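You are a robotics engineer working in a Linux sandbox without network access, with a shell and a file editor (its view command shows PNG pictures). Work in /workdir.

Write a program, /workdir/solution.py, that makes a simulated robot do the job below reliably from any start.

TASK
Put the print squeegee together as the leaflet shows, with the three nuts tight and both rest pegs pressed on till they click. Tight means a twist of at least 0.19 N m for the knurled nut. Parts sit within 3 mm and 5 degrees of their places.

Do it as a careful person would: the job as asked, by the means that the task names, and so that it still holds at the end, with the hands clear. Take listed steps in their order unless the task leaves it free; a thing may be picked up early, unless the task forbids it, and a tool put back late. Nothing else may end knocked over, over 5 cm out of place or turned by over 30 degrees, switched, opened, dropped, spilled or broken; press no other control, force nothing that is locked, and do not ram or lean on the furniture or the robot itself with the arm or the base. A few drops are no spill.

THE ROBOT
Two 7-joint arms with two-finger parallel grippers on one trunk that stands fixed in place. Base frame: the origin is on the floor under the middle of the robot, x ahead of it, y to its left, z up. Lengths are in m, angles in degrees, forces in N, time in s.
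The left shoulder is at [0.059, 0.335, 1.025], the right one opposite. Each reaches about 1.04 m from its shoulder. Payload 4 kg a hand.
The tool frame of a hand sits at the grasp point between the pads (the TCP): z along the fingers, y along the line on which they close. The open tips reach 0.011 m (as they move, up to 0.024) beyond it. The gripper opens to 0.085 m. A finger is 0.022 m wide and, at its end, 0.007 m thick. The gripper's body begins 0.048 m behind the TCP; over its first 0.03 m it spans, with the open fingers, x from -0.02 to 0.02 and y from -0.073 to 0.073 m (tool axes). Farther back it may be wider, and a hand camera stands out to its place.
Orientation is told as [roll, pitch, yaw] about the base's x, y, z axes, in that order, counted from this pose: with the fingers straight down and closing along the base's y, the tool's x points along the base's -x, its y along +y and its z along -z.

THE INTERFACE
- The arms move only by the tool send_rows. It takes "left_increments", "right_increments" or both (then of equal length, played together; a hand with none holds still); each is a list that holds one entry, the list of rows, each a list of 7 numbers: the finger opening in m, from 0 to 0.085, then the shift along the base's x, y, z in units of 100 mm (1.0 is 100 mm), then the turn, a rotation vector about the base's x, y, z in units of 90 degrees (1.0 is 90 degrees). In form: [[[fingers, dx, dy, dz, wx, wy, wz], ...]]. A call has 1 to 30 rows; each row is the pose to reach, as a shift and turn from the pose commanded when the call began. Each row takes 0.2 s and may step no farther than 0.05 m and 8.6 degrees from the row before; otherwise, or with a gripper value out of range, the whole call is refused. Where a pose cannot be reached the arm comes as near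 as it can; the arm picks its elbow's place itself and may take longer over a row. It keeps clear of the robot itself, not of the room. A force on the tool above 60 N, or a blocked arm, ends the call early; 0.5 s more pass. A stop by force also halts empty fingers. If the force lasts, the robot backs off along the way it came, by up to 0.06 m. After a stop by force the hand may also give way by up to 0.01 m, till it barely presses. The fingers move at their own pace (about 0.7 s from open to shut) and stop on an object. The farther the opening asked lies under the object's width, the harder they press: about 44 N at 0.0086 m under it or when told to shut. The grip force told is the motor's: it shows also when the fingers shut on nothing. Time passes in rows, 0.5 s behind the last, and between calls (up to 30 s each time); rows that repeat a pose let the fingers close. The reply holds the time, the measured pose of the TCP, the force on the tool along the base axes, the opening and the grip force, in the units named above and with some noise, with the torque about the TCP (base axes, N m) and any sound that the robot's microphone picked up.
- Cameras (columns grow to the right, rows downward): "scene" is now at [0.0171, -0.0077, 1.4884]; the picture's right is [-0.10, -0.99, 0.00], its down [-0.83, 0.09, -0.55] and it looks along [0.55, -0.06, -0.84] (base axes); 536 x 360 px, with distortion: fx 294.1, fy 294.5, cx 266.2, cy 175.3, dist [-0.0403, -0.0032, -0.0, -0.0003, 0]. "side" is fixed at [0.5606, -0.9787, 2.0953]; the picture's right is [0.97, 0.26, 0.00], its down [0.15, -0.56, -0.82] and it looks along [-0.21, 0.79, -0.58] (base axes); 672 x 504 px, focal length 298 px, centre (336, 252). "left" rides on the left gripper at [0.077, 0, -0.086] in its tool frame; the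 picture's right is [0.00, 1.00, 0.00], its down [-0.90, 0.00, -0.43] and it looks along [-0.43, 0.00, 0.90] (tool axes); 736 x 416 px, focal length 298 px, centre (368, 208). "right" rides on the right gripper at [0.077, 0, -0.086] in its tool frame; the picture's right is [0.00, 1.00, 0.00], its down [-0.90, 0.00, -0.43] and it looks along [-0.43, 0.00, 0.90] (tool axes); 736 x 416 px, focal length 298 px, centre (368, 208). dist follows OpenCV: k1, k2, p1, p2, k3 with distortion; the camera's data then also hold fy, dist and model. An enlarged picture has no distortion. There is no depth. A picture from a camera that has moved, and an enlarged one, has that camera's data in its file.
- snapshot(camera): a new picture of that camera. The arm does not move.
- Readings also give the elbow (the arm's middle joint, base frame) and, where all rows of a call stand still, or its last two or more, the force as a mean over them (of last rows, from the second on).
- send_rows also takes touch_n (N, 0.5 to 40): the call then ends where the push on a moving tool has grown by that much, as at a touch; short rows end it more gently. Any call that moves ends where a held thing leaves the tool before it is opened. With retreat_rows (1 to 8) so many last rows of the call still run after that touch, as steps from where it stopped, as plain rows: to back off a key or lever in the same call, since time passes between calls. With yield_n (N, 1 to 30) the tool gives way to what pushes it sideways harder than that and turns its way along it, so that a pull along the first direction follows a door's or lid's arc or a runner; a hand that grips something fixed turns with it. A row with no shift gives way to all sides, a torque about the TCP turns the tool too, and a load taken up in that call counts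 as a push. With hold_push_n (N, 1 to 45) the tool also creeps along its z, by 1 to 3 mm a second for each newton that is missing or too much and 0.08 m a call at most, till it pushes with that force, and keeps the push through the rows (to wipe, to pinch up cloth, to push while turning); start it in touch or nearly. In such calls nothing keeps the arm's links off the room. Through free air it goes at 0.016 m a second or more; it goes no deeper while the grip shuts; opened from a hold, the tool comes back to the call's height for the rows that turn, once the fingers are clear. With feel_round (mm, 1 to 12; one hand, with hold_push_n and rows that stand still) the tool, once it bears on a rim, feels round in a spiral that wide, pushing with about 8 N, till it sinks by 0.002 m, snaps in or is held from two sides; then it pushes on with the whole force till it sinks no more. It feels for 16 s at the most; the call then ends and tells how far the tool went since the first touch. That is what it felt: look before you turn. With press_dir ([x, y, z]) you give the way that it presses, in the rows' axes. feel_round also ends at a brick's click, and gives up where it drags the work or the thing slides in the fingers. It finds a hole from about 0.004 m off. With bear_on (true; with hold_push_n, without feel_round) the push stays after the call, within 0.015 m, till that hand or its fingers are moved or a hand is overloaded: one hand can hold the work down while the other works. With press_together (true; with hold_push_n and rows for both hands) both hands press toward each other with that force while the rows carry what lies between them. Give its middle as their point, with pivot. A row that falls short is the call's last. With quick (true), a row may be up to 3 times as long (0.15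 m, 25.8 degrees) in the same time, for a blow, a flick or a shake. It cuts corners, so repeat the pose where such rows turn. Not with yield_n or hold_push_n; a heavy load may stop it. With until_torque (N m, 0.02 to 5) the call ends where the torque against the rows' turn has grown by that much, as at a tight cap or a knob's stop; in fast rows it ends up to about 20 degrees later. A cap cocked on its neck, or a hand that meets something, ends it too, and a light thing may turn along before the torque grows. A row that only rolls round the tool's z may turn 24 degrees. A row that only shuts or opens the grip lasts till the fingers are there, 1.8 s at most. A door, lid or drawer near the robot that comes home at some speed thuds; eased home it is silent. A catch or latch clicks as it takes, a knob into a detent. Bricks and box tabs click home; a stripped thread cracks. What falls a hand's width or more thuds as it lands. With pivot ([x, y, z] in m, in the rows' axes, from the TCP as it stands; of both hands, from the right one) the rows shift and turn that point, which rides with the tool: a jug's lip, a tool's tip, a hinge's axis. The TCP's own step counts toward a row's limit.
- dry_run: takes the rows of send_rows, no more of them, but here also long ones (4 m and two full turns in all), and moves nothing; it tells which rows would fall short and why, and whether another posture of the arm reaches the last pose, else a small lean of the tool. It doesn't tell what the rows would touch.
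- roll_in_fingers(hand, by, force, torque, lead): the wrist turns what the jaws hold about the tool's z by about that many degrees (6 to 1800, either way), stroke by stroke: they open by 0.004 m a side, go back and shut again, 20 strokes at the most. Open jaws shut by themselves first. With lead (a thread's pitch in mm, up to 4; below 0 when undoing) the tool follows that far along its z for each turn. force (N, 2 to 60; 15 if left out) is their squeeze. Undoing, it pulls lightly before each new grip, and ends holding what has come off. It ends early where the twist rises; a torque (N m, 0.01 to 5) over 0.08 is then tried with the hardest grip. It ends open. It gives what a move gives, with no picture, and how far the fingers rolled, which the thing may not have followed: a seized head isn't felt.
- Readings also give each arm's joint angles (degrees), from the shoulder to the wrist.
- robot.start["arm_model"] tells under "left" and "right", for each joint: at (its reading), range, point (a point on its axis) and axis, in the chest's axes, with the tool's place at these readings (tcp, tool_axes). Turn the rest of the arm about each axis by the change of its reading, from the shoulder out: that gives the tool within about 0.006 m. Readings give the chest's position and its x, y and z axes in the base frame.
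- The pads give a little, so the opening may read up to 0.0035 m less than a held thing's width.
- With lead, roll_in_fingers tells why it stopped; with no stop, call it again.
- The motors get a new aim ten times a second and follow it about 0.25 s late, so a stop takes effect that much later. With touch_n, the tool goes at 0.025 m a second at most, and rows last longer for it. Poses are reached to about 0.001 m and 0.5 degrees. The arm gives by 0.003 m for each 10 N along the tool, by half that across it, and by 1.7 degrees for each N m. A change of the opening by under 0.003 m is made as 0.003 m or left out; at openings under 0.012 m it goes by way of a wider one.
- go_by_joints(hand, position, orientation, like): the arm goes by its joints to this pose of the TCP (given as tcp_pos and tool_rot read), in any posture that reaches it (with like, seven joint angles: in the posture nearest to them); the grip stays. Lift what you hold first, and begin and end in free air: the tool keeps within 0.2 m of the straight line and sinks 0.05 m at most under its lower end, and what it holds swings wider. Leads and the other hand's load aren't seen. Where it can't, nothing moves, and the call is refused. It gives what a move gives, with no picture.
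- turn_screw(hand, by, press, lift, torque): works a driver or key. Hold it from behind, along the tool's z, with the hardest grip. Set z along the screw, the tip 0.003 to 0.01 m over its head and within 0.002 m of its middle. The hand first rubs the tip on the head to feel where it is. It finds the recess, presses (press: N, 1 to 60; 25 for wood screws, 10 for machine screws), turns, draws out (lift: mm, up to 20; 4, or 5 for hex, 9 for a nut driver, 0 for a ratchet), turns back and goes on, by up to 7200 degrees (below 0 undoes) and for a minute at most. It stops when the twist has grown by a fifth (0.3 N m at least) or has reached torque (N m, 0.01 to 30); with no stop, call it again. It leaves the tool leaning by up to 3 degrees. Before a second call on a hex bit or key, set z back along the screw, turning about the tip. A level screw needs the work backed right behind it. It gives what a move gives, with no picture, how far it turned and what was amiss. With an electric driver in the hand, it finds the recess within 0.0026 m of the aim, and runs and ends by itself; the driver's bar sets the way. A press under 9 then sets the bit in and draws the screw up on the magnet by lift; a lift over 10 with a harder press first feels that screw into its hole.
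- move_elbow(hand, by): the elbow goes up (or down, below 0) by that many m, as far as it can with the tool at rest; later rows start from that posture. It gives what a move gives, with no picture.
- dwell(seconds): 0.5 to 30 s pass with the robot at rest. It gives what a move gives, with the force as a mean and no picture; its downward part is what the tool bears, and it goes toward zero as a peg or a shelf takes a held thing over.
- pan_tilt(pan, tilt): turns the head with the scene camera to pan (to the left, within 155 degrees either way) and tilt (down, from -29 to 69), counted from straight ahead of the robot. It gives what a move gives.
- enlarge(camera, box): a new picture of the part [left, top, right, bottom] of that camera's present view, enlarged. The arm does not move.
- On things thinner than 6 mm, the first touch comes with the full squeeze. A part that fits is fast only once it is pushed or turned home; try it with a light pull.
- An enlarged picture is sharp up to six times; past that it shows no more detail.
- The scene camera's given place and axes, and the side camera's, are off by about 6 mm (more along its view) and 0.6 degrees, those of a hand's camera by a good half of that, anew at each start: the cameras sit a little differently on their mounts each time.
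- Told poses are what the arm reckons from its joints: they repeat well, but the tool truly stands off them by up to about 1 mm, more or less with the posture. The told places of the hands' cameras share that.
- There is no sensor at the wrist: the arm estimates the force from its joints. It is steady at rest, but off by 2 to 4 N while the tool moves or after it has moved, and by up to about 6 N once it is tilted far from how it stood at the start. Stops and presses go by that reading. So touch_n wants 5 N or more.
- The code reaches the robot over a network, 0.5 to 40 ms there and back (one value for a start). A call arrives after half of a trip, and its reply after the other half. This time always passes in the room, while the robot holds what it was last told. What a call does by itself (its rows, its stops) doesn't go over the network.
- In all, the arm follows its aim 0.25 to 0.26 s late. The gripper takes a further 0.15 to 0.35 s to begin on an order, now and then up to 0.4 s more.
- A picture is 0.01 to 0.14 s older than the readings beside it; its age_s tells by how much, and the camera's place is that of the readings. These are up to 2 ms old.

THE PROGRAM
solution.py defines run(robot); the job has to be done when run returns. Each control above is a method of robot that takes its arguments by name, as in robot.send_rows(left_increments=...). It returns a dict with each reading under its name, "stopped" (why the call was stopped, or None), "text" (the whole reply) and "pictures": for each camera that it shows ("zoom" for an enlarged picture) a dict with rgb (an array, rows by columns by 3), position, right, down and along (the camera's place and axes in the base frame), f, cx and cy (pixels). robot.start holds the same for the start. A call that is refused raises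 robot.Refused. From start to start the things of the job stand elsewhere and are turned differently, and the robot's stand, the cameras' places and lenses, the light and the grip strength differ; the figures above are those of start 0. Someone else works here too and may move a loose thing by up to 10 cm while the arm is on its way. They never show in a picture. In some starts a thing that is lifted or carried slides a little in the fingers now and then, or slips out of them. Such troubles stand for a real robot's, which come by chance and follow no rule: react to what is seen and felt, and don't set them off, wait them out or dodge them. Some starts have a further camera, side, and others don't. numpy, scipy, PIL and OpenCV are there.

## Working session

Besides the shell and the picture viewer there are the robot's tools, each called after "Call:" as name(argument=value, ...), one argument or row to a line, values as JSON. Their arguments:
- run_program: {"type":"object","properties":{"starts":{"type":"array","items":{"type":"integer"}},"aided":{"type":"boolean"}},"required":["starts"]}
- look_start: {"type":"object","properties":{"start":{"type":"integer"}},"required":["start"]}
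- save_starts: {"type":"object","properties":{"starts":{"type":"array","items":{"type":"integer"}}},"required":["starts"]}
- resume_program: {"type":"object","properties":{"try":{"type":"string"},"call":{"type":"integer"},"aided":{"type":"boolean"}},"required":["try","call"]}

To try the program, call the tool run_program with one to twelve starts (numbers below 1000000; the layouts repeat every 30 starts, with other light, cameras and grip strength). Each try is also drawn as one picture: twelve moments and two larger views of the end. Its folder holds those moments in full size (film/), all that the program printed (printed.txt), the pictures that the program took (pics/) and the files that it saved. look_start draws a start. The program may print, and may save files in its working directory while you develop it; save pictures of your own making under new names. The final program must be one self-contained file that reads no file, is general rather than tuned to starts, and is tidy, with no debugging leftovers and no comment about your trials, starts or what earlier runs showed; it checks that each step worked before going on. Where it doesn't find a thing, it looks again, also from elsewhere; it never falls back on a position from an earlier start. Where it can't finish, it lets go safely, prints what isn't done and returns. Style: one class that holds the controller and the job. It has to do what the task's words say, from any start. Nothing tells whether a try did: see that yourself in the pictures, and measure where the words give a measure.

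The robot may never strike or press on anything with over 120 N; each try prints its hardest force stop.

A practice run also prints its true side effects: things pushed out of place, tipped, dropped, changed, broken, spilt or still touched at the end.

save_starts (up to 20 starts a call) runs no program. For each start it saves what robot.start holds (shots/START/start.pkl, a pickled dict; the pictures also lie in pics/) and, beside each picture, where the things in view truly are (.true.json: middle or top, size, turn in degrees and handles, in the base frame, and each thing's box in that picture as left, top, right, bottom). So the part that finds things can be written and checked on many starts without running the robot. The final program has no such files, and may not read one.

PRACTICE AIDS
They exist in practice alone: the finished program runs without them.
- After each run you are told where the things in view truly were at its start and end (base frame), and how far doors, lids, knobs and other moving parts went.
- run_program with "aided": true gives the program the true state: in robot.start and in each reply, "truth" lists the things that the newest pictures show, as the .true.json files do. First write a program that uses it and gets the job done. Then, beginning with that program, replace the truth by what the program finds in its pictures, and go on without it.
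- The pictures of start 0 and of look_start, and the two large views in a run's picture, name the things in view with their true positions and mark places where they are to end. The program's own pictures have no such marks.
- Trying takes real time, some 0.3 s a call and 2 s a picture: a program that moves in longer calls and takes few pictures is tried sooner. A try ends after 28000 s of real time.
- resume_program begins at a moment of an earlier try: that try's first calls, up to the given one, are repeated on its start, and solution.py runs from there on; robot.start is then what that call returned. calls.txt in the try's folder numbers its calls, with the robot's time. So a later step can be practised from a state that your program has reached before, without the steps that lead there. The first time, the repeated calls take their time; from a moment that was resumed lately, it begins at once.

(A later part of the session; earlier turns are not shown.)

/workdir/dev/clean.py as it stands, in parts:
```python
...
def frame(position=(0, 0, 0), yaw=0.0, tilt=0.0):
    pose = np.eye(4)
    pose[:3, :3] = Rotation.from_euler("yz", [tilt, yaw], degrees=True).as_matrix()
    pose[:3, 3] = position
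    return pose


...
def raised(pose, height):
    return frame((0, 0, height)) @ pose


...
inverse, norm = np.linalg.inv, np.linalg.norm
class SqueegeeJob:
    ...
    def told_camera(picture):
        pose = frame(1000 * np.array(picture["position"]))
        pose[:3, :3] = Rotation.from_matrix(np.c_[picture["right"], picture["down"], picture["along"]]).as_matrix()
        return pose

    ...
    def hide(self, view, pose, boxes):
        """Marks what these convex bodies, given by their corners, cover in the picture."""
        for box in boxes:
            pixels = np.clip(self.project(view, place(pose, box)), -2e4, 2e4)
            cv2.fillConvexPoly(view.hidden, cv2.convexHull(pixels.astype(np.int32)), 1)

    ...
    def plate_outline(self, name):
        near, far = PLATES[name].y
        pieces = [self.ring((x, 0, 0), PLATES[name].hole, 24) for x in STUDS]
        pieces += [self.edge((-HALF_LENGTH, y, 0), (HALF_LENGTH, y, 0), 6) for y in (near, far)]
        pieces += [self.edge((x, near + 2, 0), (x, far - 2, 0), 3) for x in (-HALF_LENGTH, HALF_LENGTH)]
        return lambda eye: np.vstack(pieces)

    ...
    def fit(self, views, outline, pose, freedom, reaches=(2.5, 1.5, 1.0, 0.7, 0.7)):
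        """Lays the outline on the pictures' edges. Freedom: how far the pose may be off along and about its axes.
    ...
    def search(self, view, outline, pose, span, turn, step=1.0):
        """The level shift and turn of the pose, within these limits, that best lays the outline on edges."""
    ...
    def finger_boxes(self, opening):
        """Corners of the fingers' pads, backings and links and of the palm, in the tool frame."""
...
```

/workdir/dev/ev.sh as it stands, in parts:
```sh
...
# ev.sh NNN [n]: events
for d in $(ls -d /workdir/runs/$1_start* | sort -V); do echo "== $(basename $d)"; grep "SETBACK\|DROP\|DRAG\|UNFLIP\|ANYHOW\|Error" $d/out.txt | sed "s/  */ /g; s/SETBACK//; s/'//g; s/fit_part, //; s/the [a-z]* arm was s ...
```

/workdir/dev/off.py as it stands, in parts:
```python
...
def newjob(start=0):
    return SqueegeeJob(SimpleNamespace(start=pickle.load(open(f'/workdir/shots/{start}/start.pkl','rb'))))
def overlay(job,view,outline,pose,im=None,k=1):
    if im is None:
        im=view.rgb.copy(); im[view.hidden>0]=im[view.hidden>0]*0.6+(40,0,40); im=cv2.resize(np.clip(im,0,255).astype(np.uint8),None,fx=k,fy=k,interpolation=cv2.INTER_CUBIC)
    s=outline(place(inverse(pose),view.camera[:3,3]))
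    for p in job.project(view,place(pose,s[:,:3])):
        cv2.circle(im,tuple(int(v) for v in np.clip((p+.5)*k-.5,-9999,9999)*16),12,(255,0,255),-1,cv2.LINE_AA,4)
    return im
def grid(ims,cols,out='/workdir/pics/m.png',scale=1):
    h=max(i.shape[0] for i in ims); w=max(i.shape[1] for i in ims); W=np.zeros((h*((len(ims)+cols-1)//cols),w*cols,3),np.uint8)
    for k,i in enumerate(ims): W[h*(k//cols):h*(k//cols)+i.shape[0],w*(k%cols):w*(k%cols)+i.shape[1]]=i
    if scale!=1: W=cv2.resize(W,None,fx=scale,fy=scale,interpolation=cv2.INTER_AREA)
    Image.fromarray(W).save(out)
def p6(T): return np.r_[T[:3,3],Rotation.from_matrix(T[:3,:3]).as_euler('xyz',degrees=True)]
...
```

```bash
cd /workdir && cat src/2_vision.py
```

```text
    # ---------------------------------------------------------------- pictures

    @staticmethod
    def told_camera(picture):
        pose = frame(1000 * np.array(picture["position"]))
        pose[:3, :3] = Rotation.from_matrix(np.c_[picture["right"], picture["down"], picture["along"]]).as_matrix()
        return pose

    def make_view(self, picture, camera):
        told = self.pose(camera) @ self.mount[camera] if camera in HANDS else self.told_camera(picture)
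        return SimpleNamespace(
            source=camera,
            rgb=cv2.GaussianBlur(picture["rgb"].astype(np.float32), (0, 0), 0.7),
            told=told,
            camera=told @ self.mount_error[camera],
            f=picture["f"],
            centre=np.array([picture["cx"], picture["cy"]]) - 0.5,
            hidden=np.zeros(picture["rgb"].shape[:2], np.uint8),
        )

    def expected_view(self, camera, pose):
        """The whole view, without a picture, of a camera whose carrier is at this pose."""
        lens = self.lens[camera]
        return SimpleNamespace(camera=pose @ self.mount[camera] @ self.mount_error[camera], f=lens["f"],
                               centre=np.array([lens["cx"], lens["cy"]]) - 0.5,
                               hidden=np.zeros(lens["rgb"].shape[:2], np.uint8))

    def hide(self, view, pose, boxes):
        """Marks what these convex bodies, given by their corners, cover in the picture."""
        for box in boxes:
            pixels = np.clip(self.project(view, place(pose, box)), -2e4, 2e4)
            cv2.fillConvexPoly(view.hidden, cv2.convexHull(pixels.astype(np.int32)), 1)

    def look(self, camera, points=None):
        """A picture taken at rest and enlarged round the given points."""
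        self.ask("dwell", seconds=0.5)
        whole = self.expected_view(camera, self.pose(camera) if camera in HANDS else np.eye(4))
        size = np.array(whole.hidden.shape[::-1])
        pixels = np.clip(self.project(whole, points), 0, size) if points is not None else np.outer((0, 1), size)
        half = size / 2 * max(np.max(np.ptp(pixels, axis=0) / size), 1 / 6)
        middle = np.clip((pixels.min(0) + pixels.max(0)) / 2, half, size - half)
        box = [int(round(v)) for v in (*(middle - half), *(middle + half))]
        view = self.make_view(self.ask("enlarge", camera=camera, box=box)["pictures"]["zoom"], camera)
        if camera in HANDS:
            self.hide(view, self.pose(camera), self.finger_boxes(self.opening(camera)))
        return view

    @staticmethod
    def project(view, points):
        local = (np.asarray(points, float) - view.camera[:3, 3]) @ view.camera[:3, :3]
        return local[..., :2] / np.maximum(local[..., 2:], 1.0) * view.f + view.centre

    @staticmethod
    def on_level(view, pixels, height):
        """Where the rays through these pixels meet a level plane."""
        pixels = np.asarray(pixels, float)
        rays = np.concatenate([(pixels - view.centre) / view.f, np.ones_like(pixels[..., :1])], -1)
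        rays = rays @ view.camera[:3, :3].T
        eye = view.camera[:3, 3]
        return eye + rays * (height - eye[2]) / np.minimum(rays[..., 2:], -1e-3)

    @staticmethod
    def sample(image, pixels):
        grid = pixels.reshape(-1, pixels.shape[-2], 2).astype(np.float32)
        values = cv2.remap(image, grid, None, cv2.INTER_LINEAR, borderMode=cv2.BORDER_REPLICATE)
        return values.reshape(*pixels.shape[:-1], *image.shape[2:])

    def in_sight(self, view, pixels):
        inside = np.all((pixels > 2) & (pixels < np.array(view.hidden.shape[::-1]) - 3), axis=-1)
        return inside & (self.sample(view.hidden, pixels) == 0)

    # ---------------------------------------------------------------- outlines of the parts

    @staticmethod
    def edge(start, end, spacing):
        """Points along a straight edge, each with its direction: rows of six numbers."""
        start, end = np.array(start, float), np.array(end, float)
        count = max(1, round(norm(end - start) / spacing))
        points = start + np.outer((np.arange(count) + 0.5) / count, end - start)
        return np.c_[points, np.tile((end - start) / norm(end - start), (count, 1))]

    @staticmethod
    def ring(centre, radius, count):
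        angles = np.linspace(0, 2 * np.pi, count, endpoint=False)
        cos, sin = np.cos(angles), np.sin(angles)
        return np.c_[centre + radius * np.c_[cos, sin, 0 * cos], -sin, cos, 0 * cos]

    def turned(self, shape, foot=(0, 0, 0)):
        """Points on a round body."""
        return np.vstack([self.ring(np.add(foot, (0, 0, z)), radius, 48)[:, :3] for radius, z in shape])

    @staticmethod
    def silhouette(points, eye, spacing):
        """The outline of a convex body as the eye sees it."""
        ahead = points.mean(0) - eye
        axes = np.linalg.svd(ahead[None])[2][1:]
        flat = (points - eye) @ axes.T / ((points - eye) @ ahead)[:, None] * (ahead @ ahead)
        order = cv2.convexHull(flat.astype(np.float32), returnPoints=False).ravel()
        order = np.r_[order, order[0]]
        along = np.r_[0, np.cumsum(norm(np.diff(flat[order], axis=0), axis=1))]
        stops = np.arange(spacing / 2, along[-1], spacing)
        behind, before = (np.stack([np.interp((stops + step) % along[-1], along, column)
                                    for column in points[order].T], 1) for step in (-0.25, 0.25))
        return np.c_[(before + behind) / 2, (before - behind) / norm(before - behind, axis=1, keepdims=True)]

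    def plate_outline(self, name):
        near, far = PLATES[name].y
        pieces = [self.ring((x, 0, 0), PLATES[name].hole, 24) for x in STUDS]
        pieces += [self.edge((-HALF_LENGTH, y, 0), (HALF_LENGTH, y, 0), 6) for y in (near, far)]
        pieces += [self.edge((x, near + 2, 0), (x, far - 2, 0), 3) for x in (-HALF_LENGTH, HALF_LENGTH)]
        return lambda eye: np.vstack(pieces)

    def post_outline(self, x, y, foot, top, eye, spacing=0.8):
        shape = ((2.9, foot), (2.9, top - 1.3), (1.8, top))
        return self.silhouette(self.turned(shape, (x, y, 0)), eye, spacing)

    def handle_outline(self, eye):
        """Edges of the handle that are in sight with the parts fitted so far."""
        covered = max([FLANGE_TOP] + [PLATES[name].seat for name in PLATES if name in self.fitted])
        pieces = [self.post_outline(x, PIN_Y, TUBE_TOP, PIN_TOP, eye) for x in PINS if ("peg", x) not in self.fitted]
        pieces += [self.edge((x, TUBE_Y[0] + 2, TUBE_TOP), (x, TUBE_Y[1] - 3, TUBE_TOP), 3)
                   for x in (-HALF_LENGTH - 0.4, HALF_LENGTH + 0.4)]
        low = [self.post_outline(x, 0, covered, STUD_TOP, eye) for x in STUDS if ("nut", x) not in self.fitted]
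        for kind, x in sorted(self.done - set(PLATES)):
            foot = (x, 0 if kind == "nut" else PIN_Y, SEATS[kind])
            pieces.append(self.silhouette(self.turned(SHAPES[kind], foot), eye, 2.5))
        if "bar" in self.fitted:
            pieces += [self.edge((-HALF_LENGTH, y, covered), (HALF_LENGTH, y, covered), 12) for y in PLATES["bar"].y]
        if covered == FLANGE_TOP:
            end, front = HALF_LENGTH - 0.4, FLANGE_Y[0] + 0.5
            low.append(self.edge((-end, front, covered), (end, front, covered), 6))
            low += [self.edge((x, front, covered), (x, FLANGE_Y[1], covered), 3) for x in (-end, end)]
        for piece in low:
            share = np.clip((TUBE_TOP - piece[:, 2]) / (eye[2] - piece[:, 2]), 0, 1)
            pieces.append(piece[piece[:, 1] + share * (eye[1] - piece[:, 1]) < TUBE_Y[0] - 1])
        return np.vstack(pieces)

    def round_outline(self, kind):
        body = self.turned(SHAPES[kind])
        foot, top = SHAPES[kind][0], SHAPES[kind][-1]

        def outline(eye):
            rim, aside = self.silhouette(body, eye, 1.0), norm(eye[:2])
            if kind == "nut" and eye[2] - top[1] > aside / 2:
                face = [self.ring((0, 0, top[1]), top[0], 77), self.ring((0, 0, top[1]), BORE_RADIUS, 40)]
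                return np.vstack([rim[rim[:, 2] < top[1] - 0.5][::3]] + face)
            if -eye[2] > aside:
                return np.vstack([rim, self.ring((0, 0, 0), foot[0], 50), self.ring((0, 0, 0), BORE_RADIUS, 30)])
            return rim

        return outline

    def outline_of(self, name):
        kind = kind_of(name)
        if kind == "handle":
            return self.handle_outline
        return self.plate_outline(kind) if kind in PLATES else self.round_outline(kind)

    # ---------------------------------------------------------------- fitting outlines to pictures

    def find_edges(self, view, outline, pose, reach):
        """For each visible point of the outline: its normal, and how far off the picture's edge lies along it."""
        eye = place(inverse(pose), view.camera[:3, 3])
        samples = outline(eye)
        points, tangents = samples[:, :3], samples[:, 3:]
        normals = np.cross(points - eye, tangents)
        normals /= norm(normals, axis=1, keepdims=True)
        pixel = np.median(place(inverse(view.camera) @ pose, points)[:, 2]) / view.f
        step = max(pixel / 2, 0.06)
        count = int(max(reach, 1.5 * pixel) / step) + 2
        offsets = step * np.arange(-count, count + 1)
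        lines = points[:, None] + offsets[:, None] * normals[:, None]
        profile = sum(self.sample(view.rgb, self.project(view, place(pose, lines + side * tangents[:, None])))
                      for side in (-0.3, 0, 0.3)) / 3
        slope = norm(profile[:, 2:] - profile[:, :-2], axis=2) * max(pixel, 0.2) / (2 * step)
        peaks = (slope[:, 1:-1] >= slope[:, 2:]) & (slope[:, 1:-1] > slope[:, :-2])
        merit = peaks * slope[:, 1:-1] * np.exp(-(offsets[2:-2] / offsets[-1]) ** 2)
        best, rows = merit.argmax(1) + 1, np.arange(len(points))
        left, top, right = (slope[rows, best + i] for i in (-1, 0, 1))
        gaps = offsets[best + 1] + step * np.clip((right - left) / (2 * (2 * top - left - right) + 1e-6), -1, 1)
        weights = np.clip((merit.max(1) - 3) / 12, 0, 1)
        seen = self.in_sight(view, self.project(view, place(pose, lines[:, [0, count, -1]]))).all(1)
        return points[seen], normals[seen], gaps[seen], weights[seen], np.full(seen.sum(), max(pixel, 0.35))

    def fit(self, views, outline, pose, freedom, reaches=(2.5, 1.5, 1.0, 0.7, 0.7)):
        """Lays the outline on the pictures' edges. Freedom: how far the pose may be off along and about its axes.

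        Returns the pose and the share of the outline that lies on an edge.
        """
        total = np.zeros(6)
        prior = np.diag(1 / np.maximum(freedom, 1e-3) ** 2)
        for reach in reaches:
            found = [self.find_edges(view, outline, pose @ nudge(total), reach) for view in views]
            points, normals, gaps, weights, slack = (np.concatenate(column) for column in zip(*found))
            if len(points) < 20:
                return pose, 0.0
            slopes = np.c_[normals, np.radians(np.cross(points, normals))]
            change = np.zeros(6)
            for _ in range(5):
                trust = weights / (1 + ((gaps - slopes @ change) / np.maximum(reach / 3, slack / 2)) ** 2) ** 2
                weighted = slopes.T * trust / 0.6 ** 2
                change = np.linalg.solve(weighted @ slopes + prior, weighted @ gaps - prior @ total)
            total += change
        return pose @ nudge(total), float(np.mean(weights * (np.abs(gaps - slopes @ change) < slack + 0.25)))

    def search(self, view, outline, pose, span, turn, step=1.0):
        """The level shift and turn of the pose, within these limits, that best lays the outline on edges."""
        samples = outline(place(inverse(pose), view.camera[:3, 3]))
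        samples = samples[::len(samples) // 250 + 1]
        points, tangents = place(pose, samples[:, :3]), samples[:, 3:] @ pose[:3, :3].T
        along = self.project(view, points + 0.1 * tangents) - self.project(view, points)
        down, right = (along / norm(along, axis=1, keepdims=True) * (-1, 1)).T
        blur = max(0.5, 0.5 * step * view.f / place(inverse(view.camera), pose[:3, 3])[2])
        image = cv2.GaussianBlur(view.rgb, (0, 0), blur)
        dx, dy = (cv2.Sobel(image, cv2.CV_32F, *order) * max(blur, 1) / 8 for order in ((1, 0), (0, 1)))
        tensor = np.dstack([(dx * dx).sum(2), (dx * dy).sum(2), (dy * dy).sum(2)]) * (view.hidden == 0)[..., None]
        tensor[[0, -1]] = tensor[:, [0, -1]] = 0
        across = np.stack([right ** 2, 2 * right * down, down ** 2], 1)
        lengthwise = np.stack([down ** 2, -2 * right * down, right ** 2], 1)
        grid = np.arange(-span, span + step / 2, step)
        shifts = corners(grid, grid, [0])
        size = np.max(norm(points - points.mean(0), axis=1))
        best = (-np.inf, pose)
        for yaw in np.linspace(-turn, turn, 2 * int(np.radians(turn) * size / step) + 1):
            spin = frame(pose[:3, 3], yaw) @ frame(-pose[:3, 3])
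            values = self.sample(tensor, self.project(view, place(spin, points) + shifts[:, None]))
            strength = [np.sqrt(np.abs((values * weights).sum(2))) for weights in (across, lengthwise)]
            scores = np.tanh(np.maximum(strength[0] - strength[1], 0) / 15).mean(1)
            if scores.max() > best[0]:
                best = (scores.max(), frame(shifts[scores.argmax()]) @ spin @ pose)
        return best[1]

    # ---------------------------------------------------------------- colours

    @staticmethod
    def balanced(rgb):
        """The picture scaled so that its commonest grey, the table's, reads 1."""
        pixels = rgb[::4, ::4].reshape(-1, 3)
        top = pixels.max(1)
        grey = pixels[(top > 60) & (top < 250) & (pixels.min(1) > 0.68 * top)]
        return rgb / (np.median(grey, axis=0) if len(grey) > 50 else np.float32(170))

    def colour_mask(self, rgb, kind):
        hue, saturation, value = cv2.split(cv2.cvtColor(self.balanced(rgb), cv2.COLOR_RGB2HSV))
        matches = [((hue - low) % 360 <= (high - low) % 360) & (saturation > least) & (value > brightness)
                   for low, high, least, brightness in COLOURS[kind]]
        return (np.any(matches, axis=0) & (saturation * value > 0.11)).astype(np.uint8)

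    def coverage(self, view, mask, kind, pose):
        """The share of a part's outline that the mask fills, plus the share of the mask that it takes."""
        body = self.plate_box(kind) if kind in PLATES else self.turned(SHAPES[kind])
        hull = cv2.convexHull(self.project(view, place(pose, body)).astype(np.int32))
        drawn = cv2.fillConvexPoly(np.zeros_like(mask), hull, 1)
        both = np.count_nonzero(drawn & mask)
        return both / max(np.count_nonzero(drawn), 1) + both / max(np.count_nonzero(mask), 1)

    def patches(self, view, kind, height):
        """Patches in the colour of this kind of part, measured on the level plane at that height."""
        mask = self.colour_mask(view.rgb, kind) * (view.hidden == 0)
        found = []
        for contour in cv2.findContours(mask, cv2.RETR_EXTERNAL, cv2.CHAIN_APPROX_NONE)[0]:
            if cv2.contourArea(contour) < 12:
                continue
            rim = self.on_level(view, contour[:, 0], height)[:, :2].astype(np.float32)
            middle, (length, width), yaw = cv2.minAreaRect(rim)
            if width > length:
                length, width, yaw = width, length, yaw + 90
            found.append(SimpleNamespace(middle=np.array([*middle, height]), length=length, width=width, yaw=yaw,
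                                         area=cv2.contourArea(rim), contour=contour))
        return found
```

```bash
cd /workdir && for f in $(ls runs/0[2-5]*_start*/out.txt); do grep -H "calibrated" $f | awk -F: '{print $1, $2}' | sed 's/runs\///; s/\/out.txt//' | cut -c1-130; done | awk '{ $2=""; $3=""; print }' | tr -s ' ' | tail -90
```

```text
030_start5 8 0.21 [ 0.17 0.3 -7.33 0.38 0.35 -0.35 511.56 -87.54 761.21 -40.47]
031_start10 8 0.19 [ 1.85 1.47 6.04 0.11 -0.08 0.23 461.58 -115.61 760.49 -44.21]
031_start10 8 0.17 [ -0.51 0.83 -4.02 0.28 -0.21 0.07 460.99 -115.92 761.08 -44.06]
031_start7 8 0.14 [ 0.37 0.13 -5.51 -0.16 0.15 -0.4 513.59 -154.04 760.92 -44.89]
031_start7 8 0.15 [ 0.12 0.54 0.04 -0.1 0.14 -0.09 514.45 -153.93 761.09 -45.02]
031_start8 8 0.17 [ 5.92 -0.62 0.5 -0.04 -0.28 0.28 552.54 -279.75 760.49 -50.78]
031_start8 8 0.12 [ 0.11 -0.51 4.66 -0.33 0.16 0.35 551.23 -278.73 760.34 -50.59]
031_start9 8 0.2 [ 0.16 5.27 -6.07 -0.22 -0.03 0.06 492.19 -4.52 760.75 -47.08]
031_start9 8 0.14 [ 2.49 2.8 1.83 0.08 0.09 -0.13 492.52 -5.16 761.12 -46.93]
032_start8 8 0.18 [ 5.74 -1.19 0.57 -0.15 -0.25 0.13 552.5 -279.7 760.51 -50.63]
032_start8 8 0.12 [ 1.17 -0.96 5.62 -0.39 -0.05 0.41 551.62 -278.74 759.28 -50.69]
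033_start32 8 0.12 [ -0.49 0.15 -1.57 0.26 0.14 -0.28 513.3 -148.68 761.41 -54.16]
033_start32 8 0.21 [ 1.3 -2.33 5.6 0.17 -0.76 0.53 513.54 -148.47 760.78 -54.64]
033_start35 8 0.28 [ 0.75 -0.69 -1.31 -0.31 0. -0.38 511.84 -88.79 760.43 -40.56]
033_start35 8 0.16 [ -0.3 -1.74 -2.75 -0.16 0.09 -0.15 512.16 -86.96 761.07 -40.82]
033_start38 8 0.25 [ -3.7 1.94 5.61 0.12 0.19 -0.02 552.78 -280.14 761.28 -50.87]
033_start38 8 0.19 [ -3.56 -1.27 -3.29 -0.23 0.12 0.38 552.61 -278.95 760.84 -50.62]
033_start46 8 0.34 [ -3.16 -0.53 1.24 -0.09 -0.1 0.32 480.35 -110.84 761.64 -44.64]
033_start46 8 0.14 [ 0.88 1. 5.21 0.12 0.39 0.18 481.69 -111.08 760.93 -44.03]
033_start47 8 0.17 [ -6.71 1.53 6.27 -0.09 -0.26 -0.03 569.71 -130.41 760.83 -48.09]
033_start47 8 0.25 [ -0.47 -0.36 3.27 -0.15 -0.17 -0.12 570.47 -131.08 760.51 -48.37]
033_start49 8 0.25 [ -1.18 0.89 -0.38 0.02 0.07 -0.19 460.01 -87.07 760.82 -38.56]
033_start49 8 0.17 [ -1.5 -3.15 -0.43 -0.44 -0.09 -0.22 459.85 -86.6 761.07 -37.82]
034_start16 8 0.14 [ 1.61 3.6 0.42 -0.43 -0.22 0.34 482.2 -110.33 761.15 -44.2 ]
034_start16 8 0.19 [ 0.07 -0.15 0.75 0.06 -0.24 0.48 481.62 -110.44 760.91 -44.68]
034_start19 8 0.15 [ -0.65 1.92 -1.91 0.29 -0.27 -0.18 460.06 -86.33 761.19 -38.24]
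034_start19 8 0.15 [ -0.11 0.12 0.59 -0.04 0.23 -0.24 459.59 -86.54 761.34 -38.34]
034_start60 8 0.2 [ -1.89 -0.95 2.12 0.17 -0.1 -0.12 531.29 -134.57 761.34 -43.18]
034_start60 8 0.13 [ -0.1 3.71 1.35 -0.29 -0.01 -0.08 530.69 -133.33 761.44 -43.21]
034_start61 8 0.3 [ -4.51 -1.91 6.7 -0.49 0.44 -0.39 541.37 -112.82 760.33 -46.7 ]
034_start61 8 0.15 [ 2.72 2.38 -6.13 0.17 -0.16 0.36 541.84 -111.85 760.75 -46.97]
034_start63 8 0.13 [ 2.44 -3.22 2.14 0.38 0.29 -0.06 536.66 -97.68 760.68 -47.15]
034_start63 8 0.2 [ -3.71 2.01 0.09 0.01 -0.03 -0.68 537.04 -98.14 761.22 -46.75]
034_start64 8 0.23 [ 3.38 -1.48 -0.65 -0.25 0.41 -0.26 619.54 -60.66 762.39 -39.59]
034_start64 8 0.24 [ -4.89 4.65 -0.51 -0.26 -0.01 -0.45 619.83 -60.48 760.41 -39.51]
034_start66 8 0.15 [ 0.78 5.2 0.53 -0.19 0.21 0.08 531.82 -196.13 760.69 -53.94]
034_start66 8 0.16 [ 2.09 0.41 -6.52 -0.15 -0.74 0.13 532.51 -196.34 761.09 -54.25]
034_start67 8 0.23 [ 3.36 1.07 -9.98 -0.06 -0.21 0.13 514.45 -154.29 761.5 -45.49]
034_start67 8 0.13 [ 0.25 0.78 1.98 0.24 -0.06 0.02 514.37 -154.02 760.69 -44.85]
041_start68 8 0.14 [ 0.72 -0.91 0.19 -0.26 0.05 0.28 552.28 -279.24 761.1 -50.63]
041_start68 8 0.22 [ 0.21 -1.89 -1.64 0.23 -0.54 -0.08 551.8 -279.02 761.67 -50.73]
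041_start69 8 0.12 [ -1.15 -1.86 -4.12 -0.21 -0.41 0.09 492.69 -4.59 760.84 -47.05]
041_start69 8 0.13 [ 2.12 1.03 3.41 -0.01 0.14 0.12 492.56 -4.78 760.95 -46.9 ]
041_start70 8 0.15 [ -0.91 -2.15 0.12 0.23 -0.39 -0.14 461.07 -115.9 760.95 -44.18]
041_start70 8 0.22 [ -1.11 -0.92 -6.85 -0.12 0.05 -0.36 460.69 -115.11 760.9 -43.73]
041_start71 8 0.22 [ -1.32 4.46 -1.81 0.08 0.42 -0.14 544.29 -53.44 761.19 -45.69]
041_start71 8 0.17 [ -3.27 0.62 -6.66 -0.04 -0.39 0.08 545.24 -54.06 761.37 -45.32]
041_start72 8 0.13 [ -4.12 0.46 -0.92 -0.12 -0.03 0.04 532.15 -11.83 760.84 -43.25]
041_start72 8 0.15 [ 1.29 -0.78 -7.86 0.22 -0.02 -0.13 532.28 -11.56 760.73 -43.17]
041_start73 8 0.15 [ -0.64 0.6 -10.18 0.33 0.02 0.12 469.57 -127.43 761.22 -45.13]
041_start73 8 0.17 [ 2.01 0.56 3.92 -0.08 -0.07 -0.24 469.09 -127.63 760.7 -44.85]
043_start24 8 0.4 [ 1.59 -2.66 7.19 -0.23 -0.11 0.24 473.85 -162.33 761.59 -49.5 ]
043_start24 8 0.16 [ -2.41 0.56 2.91 -0.09 -0.22 0.06 473.39 -161.78 762.01 -49.02]
048_start1 8 0.14 [ -0.88 -2.02 0.26 0.26 0.1 -0.19 542.79 -111.32 760.82 -46.86]
048_start1 8 0.14 [ 1.35 -1.36 7.49 -0.2 -0.04 0.15 542.06 -111.56 760.46 -47. ]
048_start10 8 0.16 [ 1.98 0.63 6.39 -0.07 -0.09 0.18 461.65 -115.55 760.22 -44.14]
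048_start10 8 0.14 [ -0.27 0.1 -3.86 0.13 -0.25 0.09 460.95 -115.83 761.02 -44.07]
048_start13 8 0.16 [ 1.66 -3.54 1.56 0.12 0.02 -0.16 469.67 -127.66 760.6 -45.06]
048_start13 8 0.16 [ 1.81 1.72 -1.59 0.35 -0.25 0.16 469.77 -127.73 760.9 -45.22]
048_start17 8 0.17 [ -1.41 3.56 1.47 -0.28 0.21 0.11 569.93 -130.53 761.06 -48.37]
048_start17 8 0.16 [ 3.22 -1.66 3.17 0.4 0.02 0.04 570.51 -130.29 760.29 -48.39]
048_start22 8 0.23 [ 0.48 -0.47 -2.39 -0.55 -0.37 0.53 562.62 -67.12 760.81 -48.04]
048_start22 8 0.19 [ -0.61 -0.1 -1.98 -0.28 -0.15 -0.12 562. -67.45 759.97 -47.98]
048_start24 8 0.43 [ 1.66 -3.1 7.52 -0.32 -0.12 0.33 473.95 -162.29 761.31 -49.6 ]
048_start24 8 0.19 [ -2.61 0.77 2.9 -0.03 -0.16 0.06 473.52 -161.81 761.91 -49.01]
048_start4 8 0.16 [ 0.98 -0.09 3.64 0.07 -0.1 0.3 619.99 -60.65 760.88 -40.08]
048_start4 8 0.16 [ -2.8 -0.13 -0.55 0.03 -0.27 0.33 619.85 -59.48 760.07 -39.95]
048_start7 8 0.13 [ 0.66 0.62 -5.54 -0.05 0.07 -0.3 513.67 -154.11 760.84 -45.04]
048_start7 8 0.15 [ -0.33 0.33 -0.04 -0.16 0.27 -0.31 514.34 -153.88 761.06 -44.79]
054_start1 8 0.17 [ -0.5 -2.35 0.07 0.17 0.01 -0.05 542.82 -111.37 761.04 -47.02]
054_start1 8 0.2 [ 1.25 -1.51 7.72 -0.23 -0.01 0.09 541.94 -111.62 760.46 -46.94]
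054_start11 8 0.18 [ -4.01 -1.99 -1.35 0.05 0.12 0.45 545.36 -53.48 760.83 -45.79]
054_start11 8 0.19 [ 0.07 -3.48 -2.97 0.1 0.2 0.17 545.66 -53.81 760.84 -45.55]
054_start14 8 0.12 [ 0.47 1.89 3.51 -0.21 0.16 -0.18 509.64 -84.23 761.06 -45.08]
054_start14 8 0.14 [ 3.5 1.84 3.63 -0.04 -0.34 -0.32 509.59 -83.2 760.71 -44.87]
054_start21 8 0.15 [ 6.24 4.15 -2.25 0.09 -0.01 -0.04 566.68 -138.62 761.05 -40.06]
054_start21 8 0.16 [ -2.67 -4.39 1.62 -0.06 -0.08 -0.04 566.77 -138.48 761.26 -39.95]
054_start26 8 0.13 [ -2.13 -0.73 6.66 -0.03 -0.08 0.11 516.3 -246.13 761. -45.08]
054_start26 8 0.22 [ -1.74 0.45 1.96 0.07 0. 0.25 516.29 -246.87 760.7 -45.27]
054_start5 8 0.3 [ 1.53 0.62 4.98 0.18 0.17 0.46 513.12 -87.44 760.44 -41.44]
054_start5 8 0.13 [ 1.02 0.48 -7.27 0.4 0.17 -0.13 511.6 -87.6 761.17 -40.71]
058_start114 8 0.19 [ -0.54 0.33 3.56 0.08 -0.2 0.03 474.07 -162.45 760.65 -49.59]
058_start114 8 0.26 [ -0.61 1.96 -3.06 0.16 0.55 -0.33 472.92 -162.19 762.42 -48.99]
058_start90 8 0.25 [ -0.23 0.3 -2.56 -0.04 -0.34 0.25 530.95 -133.36 760.84 -43.64]
058_start90 8 0.26 [ 1.16 -1.83 -1.46 0.17 -0.35 -0.15 530.89 -134.17 762.8 -43.12]
058_start96 8 0.13 [ -0.97 1.38 5.06 -0.26 0.15 -0.03 532. -196.08 760.83 -53.72]
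058_start96 8 0.56 [ -8.91 0.1 0.47 0.12 1.11 -1.37 530.93 -194.73 761.5 -52.38]
058_start96 8 0.51 [ -8.89 0.19 0.11 0.08 1.15 -1.61 529.82 -194.76 761.22 -52.09]
058_start96 8 0.57 [ -9.13 0.63 0.04 0.18 1.19 -1.55 529.67 -194.85 761.25 -52.17]
058_start96 8 0.5 [ -8.29 0.7 -0.2 0.14 1.02 -1.42 529.59 -194.99 761.65 -52.32]
```

```bash
cd /workdir && cat src/3_plan.py; diff <(cat src_042/3_plan.py) src/3_plan.py
```

```text
    # ---------------------------------------------------------------- room for the hands

    def finger_boxes(self, opening):
        """Corners of the fingers' pads, backings and links and of the palm, in the tool frame."""
        tip, inner = self.tip_reach(opening), opening / 2
        boxes = [corners((-20, 20), (-40, 40), (-100, -48))]
        for side in (-1, 1):
            boxes.append(corners((-11.5, 11.5), (side * inner, side * (inner + 7.5)), (tip - 40, tip)))
            boxes.append(corners((-7, 7), (side * inner, side * (inner + 14.7)), (tip - 40, tip - 5.5)))
            knuckle = corners((-14, 14), (side * inner, side * (inner + 31)), (tip - 56, tip - 39))
            link = corners((-20, 20), (side * 12, side * 68), (-63 - opening / 3, 0))
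            link[1::2] = knuckle[::2]
            boxes += [knuckle, link]
        return boxes

    @staticmethod
    def skin(box, spacing):
        """Points over the faces of a body with eight corners."""
        counts = [int(norm(box[step] - box[0]) / spacing) + 2 for step in (4, 2, 1)]
        shares = corners(*(np.linspace(0, 1, count) for count in counts))
        shares = shares[((shares == 0) | (shares == 1)).any(1)]
        return np.prod(1 - np.abs(shares[:, None] - corners((0, 1), (0, 1), (0, 1))), axis=2) @ box

    @lru_cache(maxsize=64)
    def hand_points(self, opening):
        """Points over the whole hand, with its camera and the wrist, in the tool frame."""
        boxes = self.finger_boxes(opening) + [
            corners((64, 100), (-14, 14), (-118, -83)),
            corners((35, 80), (-48, 48), (-172, -134)),
            corners((-56, -35), (-20, 20), (-123, -84)),
        ]
        wrist = [self.ring((0, 0, z), 39 if z > -160 else 48, 14)[:, :3] for z in range(-100, -360, -28)]
        return np.vstack([self.skin(box, 6 if box[:, 2].max() > 0 else 16) for box in boxes] + wrist)

    @staticmethod
    def plate_box(name):
        return corners((-HALF_LENGTH, HALF_LENGTH), PLATES[name].y, (-PLATES[name].thick, 0))

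    def handle_boxes(self):
        """The handle with all that has been fitted to it, in the handle's frame."""
        ends = (-HALF_LENGTH, HALF_LENGTH)
        boxes = [corners(ends, FLANGE_Y, (0, FLANGE_TOP)), corners(ends, TUBE_Y, (0, TUBE_TOP))]
        boxes += [self.plate_box(name) + (0, 0, PLATES[name].seat) for name in PLATES if name in self.fitted]
        for kind, x, y, top in [("nut", x, 0, STUD_TOP) for x in STUDS] + [("peg", x, PIN_Y, PIN_TOP) for x in PINS]:
            radius = 3
            if (kind, x) in self.fitted:
                radius, top = SHAPES[kind][1][0], SEATS[kind] + SHAPES[kind][-1][1]
            boxes.append(corners((x - radius, x + radius), (y - radius, y + radius), (0, top)))
        return boxes

    def part_boxes(self, name):
        kind = kind_of(name)
        if kind == "handle":
            return self.handle_boxes()
        if kind in PLATES:
            return [self.plate_box(kind)]
        if kind in SHAPES:
            radius, height = SHAPES[kind][1][0], SHAPES[kind][-1][1]
            return [corners((-radius, radius), (-radius, radius), (0, height))]
        return [corners(*box) for box in FIXTURES[name]]

    def extent(self, name, margin):
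        """Corners of a box round a part, in its own frame."""
        return grown(np.vstack(self.part_boxes(name)), margin)

    @staticmethod
    def as_obstacles(pose, boxes):
        """Each box of a thing at this pose, as the way into the box's frame and its half sizes."""
        return [(inverse(pose @ frame(box.mean(0))), np.ptp(box, axis=0) / 2) for box in boxes]

    def obstacles(self, without=()):
        carried = [held.name for held in self.held.values() if held]
        return [obstacle for name, pose in self.parts.items() if name not in without and name not in carried
                for obstacle in self.as_obstacles(pose, self.part_boxes(name))]

    @staticmethod
    def clearance(points, obstacles):
        """The least distance from the points to the obstacles; below zero inside one."""
        least = 100.0
        for into, half in obstacles:
            beyond = np.abs(place(into, points)) - half
            inside = beyond.max(1).min()
            if inside < least:
                least = min(least, inside if inside < 0 else norm(np.maximum(beyond, 0), axis=1).min())
        return least

    def loaded_hand(self, hand):
        """Points over the hand as it is now and over what it holds, in the tool frame."""
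        points = [self.hand_points(max(self.opening(hand), self.jaws[hand]))]
        if self.held[hand]:
            points += [place(self.held[hand].pose, self.skin(box, 12)) for box in self.part_boxes(self.held[hand].name)]
        return np.vstack(points)

    def route(self, hand, goal):
        """Poses that take the hand to the goal over the things on the table, by the lowest way that is clear."""
        start, points, obstacles = self.pose(hand), self.loaded_hand(hand), self.obstacles()
        pace = 25.0 if self.held[hand] else 40.0
        lowest = [place(pose, points)[:, 2].min() - self.table for pose in (start, goal)]
        back = np.r_[self.shoulder[hand][:2] - (start[:2, 3] + goal[:2, 3]) / 2, 0]
        routes = []
        for height, retreat in ((0, 0), (45, 0), (60, 0), (100, 0), (60, 70), (120, 70), (140, 150), (250, 200)):
            high = [raised(pose, max(0, height - low)) for pose, low in zip((start, goal), lowest)]
            over = self.line(*high, pace, self.roll_needed(hand, goal))
            for share, pose in zip(np.linspace(0, 1, len(over) + 1)[1:], over):
                pose[:3, 3] += back / norm(back) * retreat * np.sin(np.pi * share)
            room = min(self.clearance(place(pose, points), obstacles) for pose in high + over)
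            ends = min(self.clearance(place(pose, points), obstacles) for pose in (start, goal))
            floor = min(place(pose, points)[:, 2].min() for pose in high + over) - self.table
            strain = max(max(self.arm_shape(hand, pose)[0] for pose in over) - 725, 0)
            routes.append((min(room, floor, 14, ends + 10) - strain / 3 - len(routes) / 10, high, over))
            if min(room, floor) >= 14 and not strain:
                break
        _, high, over = max(routes, key=lambda route: route[0])
        poses = [start]
        for pose in [high[0]] + over + [goal]:
            if norm(pose - poses[-1]) > 1e-6:
                poses += self.line(poses[-1], pose, pace * 1.2, turn_pace=8.2)
        return poses[1:] or [goal]

    def travel(self, hand, goal):
        if not any(self.follow(hand, self.route(hand, goal)) for _ in range(2)):
            self.give_up_on(hand, goal, f"the {hand} arm does not get to its aim")

    def park(self, hand):
        """Takes the hand back beside the trunk, out of the other's way and of the head camera's sight."""
        home = stance((410, 500 * SIDE[hand], self.shoulder[hand][2] - 55), 70 * SIDE[hand])
        if self.is_at(hand, home, 4):
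            return
        if self.table is None or not self.follow(hand, self.route(hand, home)):
            self.lift(hand, max(0, home[2, 3] - self.pose(hand)[2, 3]), 30)
            self.move(hand, home, 40)
        twisted = np.abs(np.subtract(self.now[hand + "_joint angles"], PARKED_JOINTS)).max() > 75
        if twisted or not self.is_at(hand, home, 4):
            self.note("UNFLIP", self.now[hand + "_joint angles"], p6(self.pose(hand) @ FINGERS_DOWN))
            self.attempt(partial(self.ask, "go_by_joints", hand=hand, position=(home[:3, 3] / 1000).tolist(),
                                 orientation=[0, 0, heading(home)], like=PARKED_JOINTS))

    def use(self, hand):
        """Gets the other hand out of the way, and this one, if empty, into its usual posture."""
        for other in HANDS:
            if other != hand or (self.is_flipped(hand) and not self.held[hand]):
                self.park(other)

    def viewpoint(self, hand, near, points, heights):
        """A clear pose, turned like the given one and close above it, from which the camera sees most of the points."""
        body, obstacles = self.loaded_hand(hand), self.obstacles()
        blinds = self.finger_boxes(self.jaws[hand] if not self.held[hand] else self.opening(hand))
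        if self.held[hand]:
            blinds += [place(self.held[hand].pose, box) for box in self.part_boxes(self.held[hand].name)]
        view = self.expected_view(hand, np.eye(4))
        self.hide(view, np.eye(4), blinds)
        options = []
        for x, y, z in corners((0, -25, -50, -80, 30), (0, -35, 35, -65, 65), heights):
            pose = frame(place(frame(yaw=heading(near)), (x, y, z))) @ near
            seen = self.in_sight(view, self.project(view, place(inverse(pose), points))).mean()
            options.append((100 * seen - norm((x, y, z)) / 10 - max(self.strain(hand, pose), 0), pose))
        options.sort(key=lambda option: -option[0])
        for _, pose in options:
            if self.clearance(place(pose, body), obstacles) > 10:
                return pose
        return raised(near, max(heights))

4c4
<         """Corners of the fingers' links and of the palm, in the tool frame."""
---
>         """Corners of the fingers' pads, backings and links and of the palm, in the tool frame."""
8a9
>             boxes.append(corners((-7, 7), (side * inner, side * (inner + 14.7)), (tip - 40, tip - 5.5)))
```

```bash
cd /workdir && ls runs/058_start96/pics | head -50 | tr '\n' ' '; cat runs/058_start96/pics/$(ls runs/058_start96/pics | grep zoom | grep json | sed -n 14p); cat dev/off.py | head -70; head -70 runs/058_start96/calls.txt | awk '{printf "%s:%s ", $1, $4}'
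```

```text
000_left.json 000_left.png 000_right.json 000_right.png 000_scene.json 000_scene.png 000_side.json 000_side.png 007_scene.json 007_scene.png 009_zoom.json 009_zoom.png 012_zoom.json 012_zoom.png 014_zoom.json 014_zoom.png 016_zoom.json 016_zoom.png 020_zoom.json 020_zoom.png 024_zoom.json 024_zoom.png 027_zoom.json 027_zoom.png 031_zoom.json 031_zoom.png 035_zoom.json 035_zoom.png 039_zoom.json 039_zoom.png 043_zoom.json 043_zoom.png 047_zoom.json 047_zoom.png 054_zoom.json 054_zoom.png 058_zoom.json 058_zoom.png 062_zoom.json 062_zoom.png 066_zoom.json 066_zoom.png 070_zoom.json 070_zoom.png 073_zoom.json 073_zoom.png 077_zoom.json 077_zoom.png 081_zoom.json 081_zoom.png {"position": [0.3527, -0.202, 0.9296], "right": [0.0045, 1.0, 0.0005], "down": [0.7016, -0.0036, 0.7127], "along": [0.7126, -0.0028, -0.7016], "f": 543.0, "cx": 320.6, "cy": 280.9, "age_s": 0.037}"""offline helpers"""
import sys, glob, pickle, json, numpy as np, cv2
from PIL import Image
from types import SimpleNamespace
np.set_printoptions(precision=2, suppress=True, linewidth=180)
src=''.join(open(f).read() for f in sorted(glob.glob('/workdir/src/[0-9]*.py')))
exec(compile(src,'solution','exec'))
def newjob(start=0):
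    return SqueegeeJob(SimpleNamespace(start=pickle.load(open(f'/workdir/shots/{start}/start.pkl','rb'))))
def overlay(job,view,outline,pose,im=None,k=1):
    if im is None:
        im=view.rgb.copy(); im[view.hidden>0]=im[view.hidden>0]*0.6+(40,0,40); im=cv2.resize(np.clip(im,0,255).astype(np.uint8),None,fx=k,fy=k,interpolation=cv2.INTER_CUBIC)
    s=outline(place(inverse(pose),view.camera[:3,3]))
    for p in job.project(view,place(pose,s[:,:3])):
        cv2.circle(im,tuple(int(v) for v in np.clip((p+.5)*k-.5,-9999,9999)*16),12,(255,0,255),-1,cv2.LINE_AA,4)
    return im
def grid(ims,cols,out='/workdir/pics/m.png',scale=1):
    h=max(i.shape[0] for i in ims); w=max(i.shape[1] for i in ims); W=np.zeros((h*((len(ims)+cols-1)//cols),w*cols,3),np.uint8)
    for k,i in enumerate(ims): W[h*(k//cols):h*(k//cols)+i.shape[0],w*(k%cols):w*(k%cols)+i.shape[1]]=i
    if scale!=1: W=cv2.resize(W,None,fx=scale,fy=scale,interpolation=cv2.INTER_AREA)
    Image.fromarray(W).save(out)
def p6(T): return np.r_[T[:3,3],Rotation.from_matrix(T[:3,:3]).as_euler('xyz',degrees=True)]
_t=open('/workdir/dev/tail.py').read(); exec(_t[_t.index('def seed'):_t.index('def aided_start')])
def truth_of(s):
    th={}
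    for c in ('scene','side','left','right'):
        try: L=json.load(open(f'/workdir/shots/{s}/pics/000_{c}.true.json'))['things']
        except FileNotFoundError: continue
        for t in L: th[(t['name'],tuple(t['centre']))]=t
    return list(th.values())
def seeded(s):
    j=newjob(s); seed(j,truth_of(s)); return j
def loadv(f):
    name,v,found,pose,fitted=pickle.load(open(f,'rb')); v=SimpleNamespace(**v); v.rgb=v.rgb.astype(np.float32); return name,v,found,pose,fitted
def state(path):
    job=SqueegeeJob.__new__(SqueegeeJob); job.__dict__.update(pickle.load(open(path,'rb'))); return job
SqueegeeJob.note=lambda self,*a: None
def mapimg(j,extra=()):
    k=3; im=np.zeros(j.bare.shape+(3,),np.uint8); im[...]=np.clip(j.bare*4+(j.bare>0)*50,0,255)[...,None]; im[j.clutter>0]=(120,0,0)
    im=cv2.resize(im,None,fx=k,fy=k,interpolation=cv2.INTER_NEAREST)
    px=lambda p:((np.asarray(p)[:,:2]-np.array(WORK_AREA)[:,0])/MAP_CELL*k)[:,::-1].astype(np.int32)
    for n,p in j.parts.items():
        for b in j.part_boxes(n): cv2.polylines(im,[cv2.convexHull(px(place(p,b)))],True,(0,200,0) if 'rest' not in n else (255,160,0),1)
    for p in extra: cv2.polylines(im,[cv2.convexHull(px(place(p,FOOTPRINT)))],True,(255,0,255),1)
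    for h in HANDS: cv2.polylines(im,[px(j.ring(j.shoulder[h],698,200))],True,(0,120,255),1)
    return im[::-1,::-1].copy()
1:send_rows 2:send_rows 3:send_rows 4:send_rows 5:pan_tilt 6:snapshot 7:dwell 8:enlarge 9:dwell 10:enlarge 11:dwell 12:enlarge 13:dwell 14:enlarge 15:send_rows 16:dwell 17:enlarge 18:send_rows 19:dwell 20:enlarge 21:send_rows 22:dwell 23:enlarge 24:send_rows 25:dwell 26:enlarge 27:send_rows 28:dwell 29:enlarge 30:send_rows 31:dwell 32:enlarge 33:send_rows 34:dwell 35:enlarge 36:send_rows 37:dwell 38:enlarge 39:send_rows 40:send_rows 41:send_rows 42:dwell 43:enlarge 44:send_rows 45:dwell 46:enlarge 47:send_rows 48:dwell 49:enlarge 50:send_rows 51:dwell 52:enlarge 53:send_rows 54:dwell 55:enlarge 56:send_rows 57:dwell 58:enlarge 59:send_rows 60:dwell 61:enlarge 62:send_rows 63:dwell 64:enlarge 65:send_rows 66:send_rows 67:go_by_joints 68:dwell 69:enlarge 70:dwell 
```

```bash
cd /workdir && cat > dev/cal.py <<'EOF'
exec(open('/workdir/dev/off.py').read())
def picviews(run,hand,job):
    calls=[l.split() for l in open(run+'/calls.txt')]
    fs=sorted(glob.glob(run+'/pics/*_zoom.json'))
    vs=[]
    for f in fs[4:20]:
        d=json.load(open(f)); d['rgb']=np.array(Image.open(f[:-4]+'png').convert('RGB'))
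        told=job.told_camera(d)
        v=SimpleNamespace(source=hand,rgb=cv2.GaussianBlur(d['rgb'].astype(np.float32),(0,0),0.7),told=told,camera=told.copy(),f=d['f'],centre=np.array([d['cx'],d['cy']])-0.5,hidden=np.zeros(d['rgb'].shape[:2],np.uint8))
        job.hide(v,told@inverse(job.mount[hand]),job.finger_boxes(85))
        vs.append(v)
    return vs[:8] if hand=='left' else vs[8:]
EOF
cat > /tmp/a.py <<'EOF'
exec(open('/workdir/dev/cal.py').read())
j=newjob(6)
rub=frame((529.08,-190.04,764.87),-53.97)
outline=j.plate_outline('rubber')
ims=[]
for v in picviews('runs/058_start96','right',j):
    guesses=[j.search(v,outline,raised(rub,h),32,4,2) for h in range(-30,31,10)]
    seen,m=max((j.fit([v],outline,g,(8,8,10,2,2,3),(4,3,2,1,0.7)) for g in guesses),key=lambda f:f[1])
    print(round(m,2),p6(seen),v.f)
    ims.append(overlay(j,v,outline,seen))
grid(ims,2)
EOF
python3 /tmp/a.py
```

```text
0.98 [ 532.6  -192.06  762.96   -0.04    0.14  -53.92] 437.9
1.0 [ 531.5  -190.12  762.53   -0.03   -0.02  -53.91] 543.0
0.99 [ 536.   -193.67  762.99   -0.02    0.22  -54.02] 420.3
0.98 [ 534.22 -197.7   762.31   -0.04    0.37  -53.8 ] 539.1
0.97 [ 531.61 -200.44  761.98   -1.22   -0.16  -53.97] 539.1
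0.97 [ 530.48 -199.93  762.56   -0.38    0.57  -53.98] 437.9
0.96 [ 525.97 -194.42  760.95   -0.31    0.36  -53.6 ] 488.6
0.99 [ 527.24 -197.64  762.38    0.06    0.19  -53.86] 348.8
```

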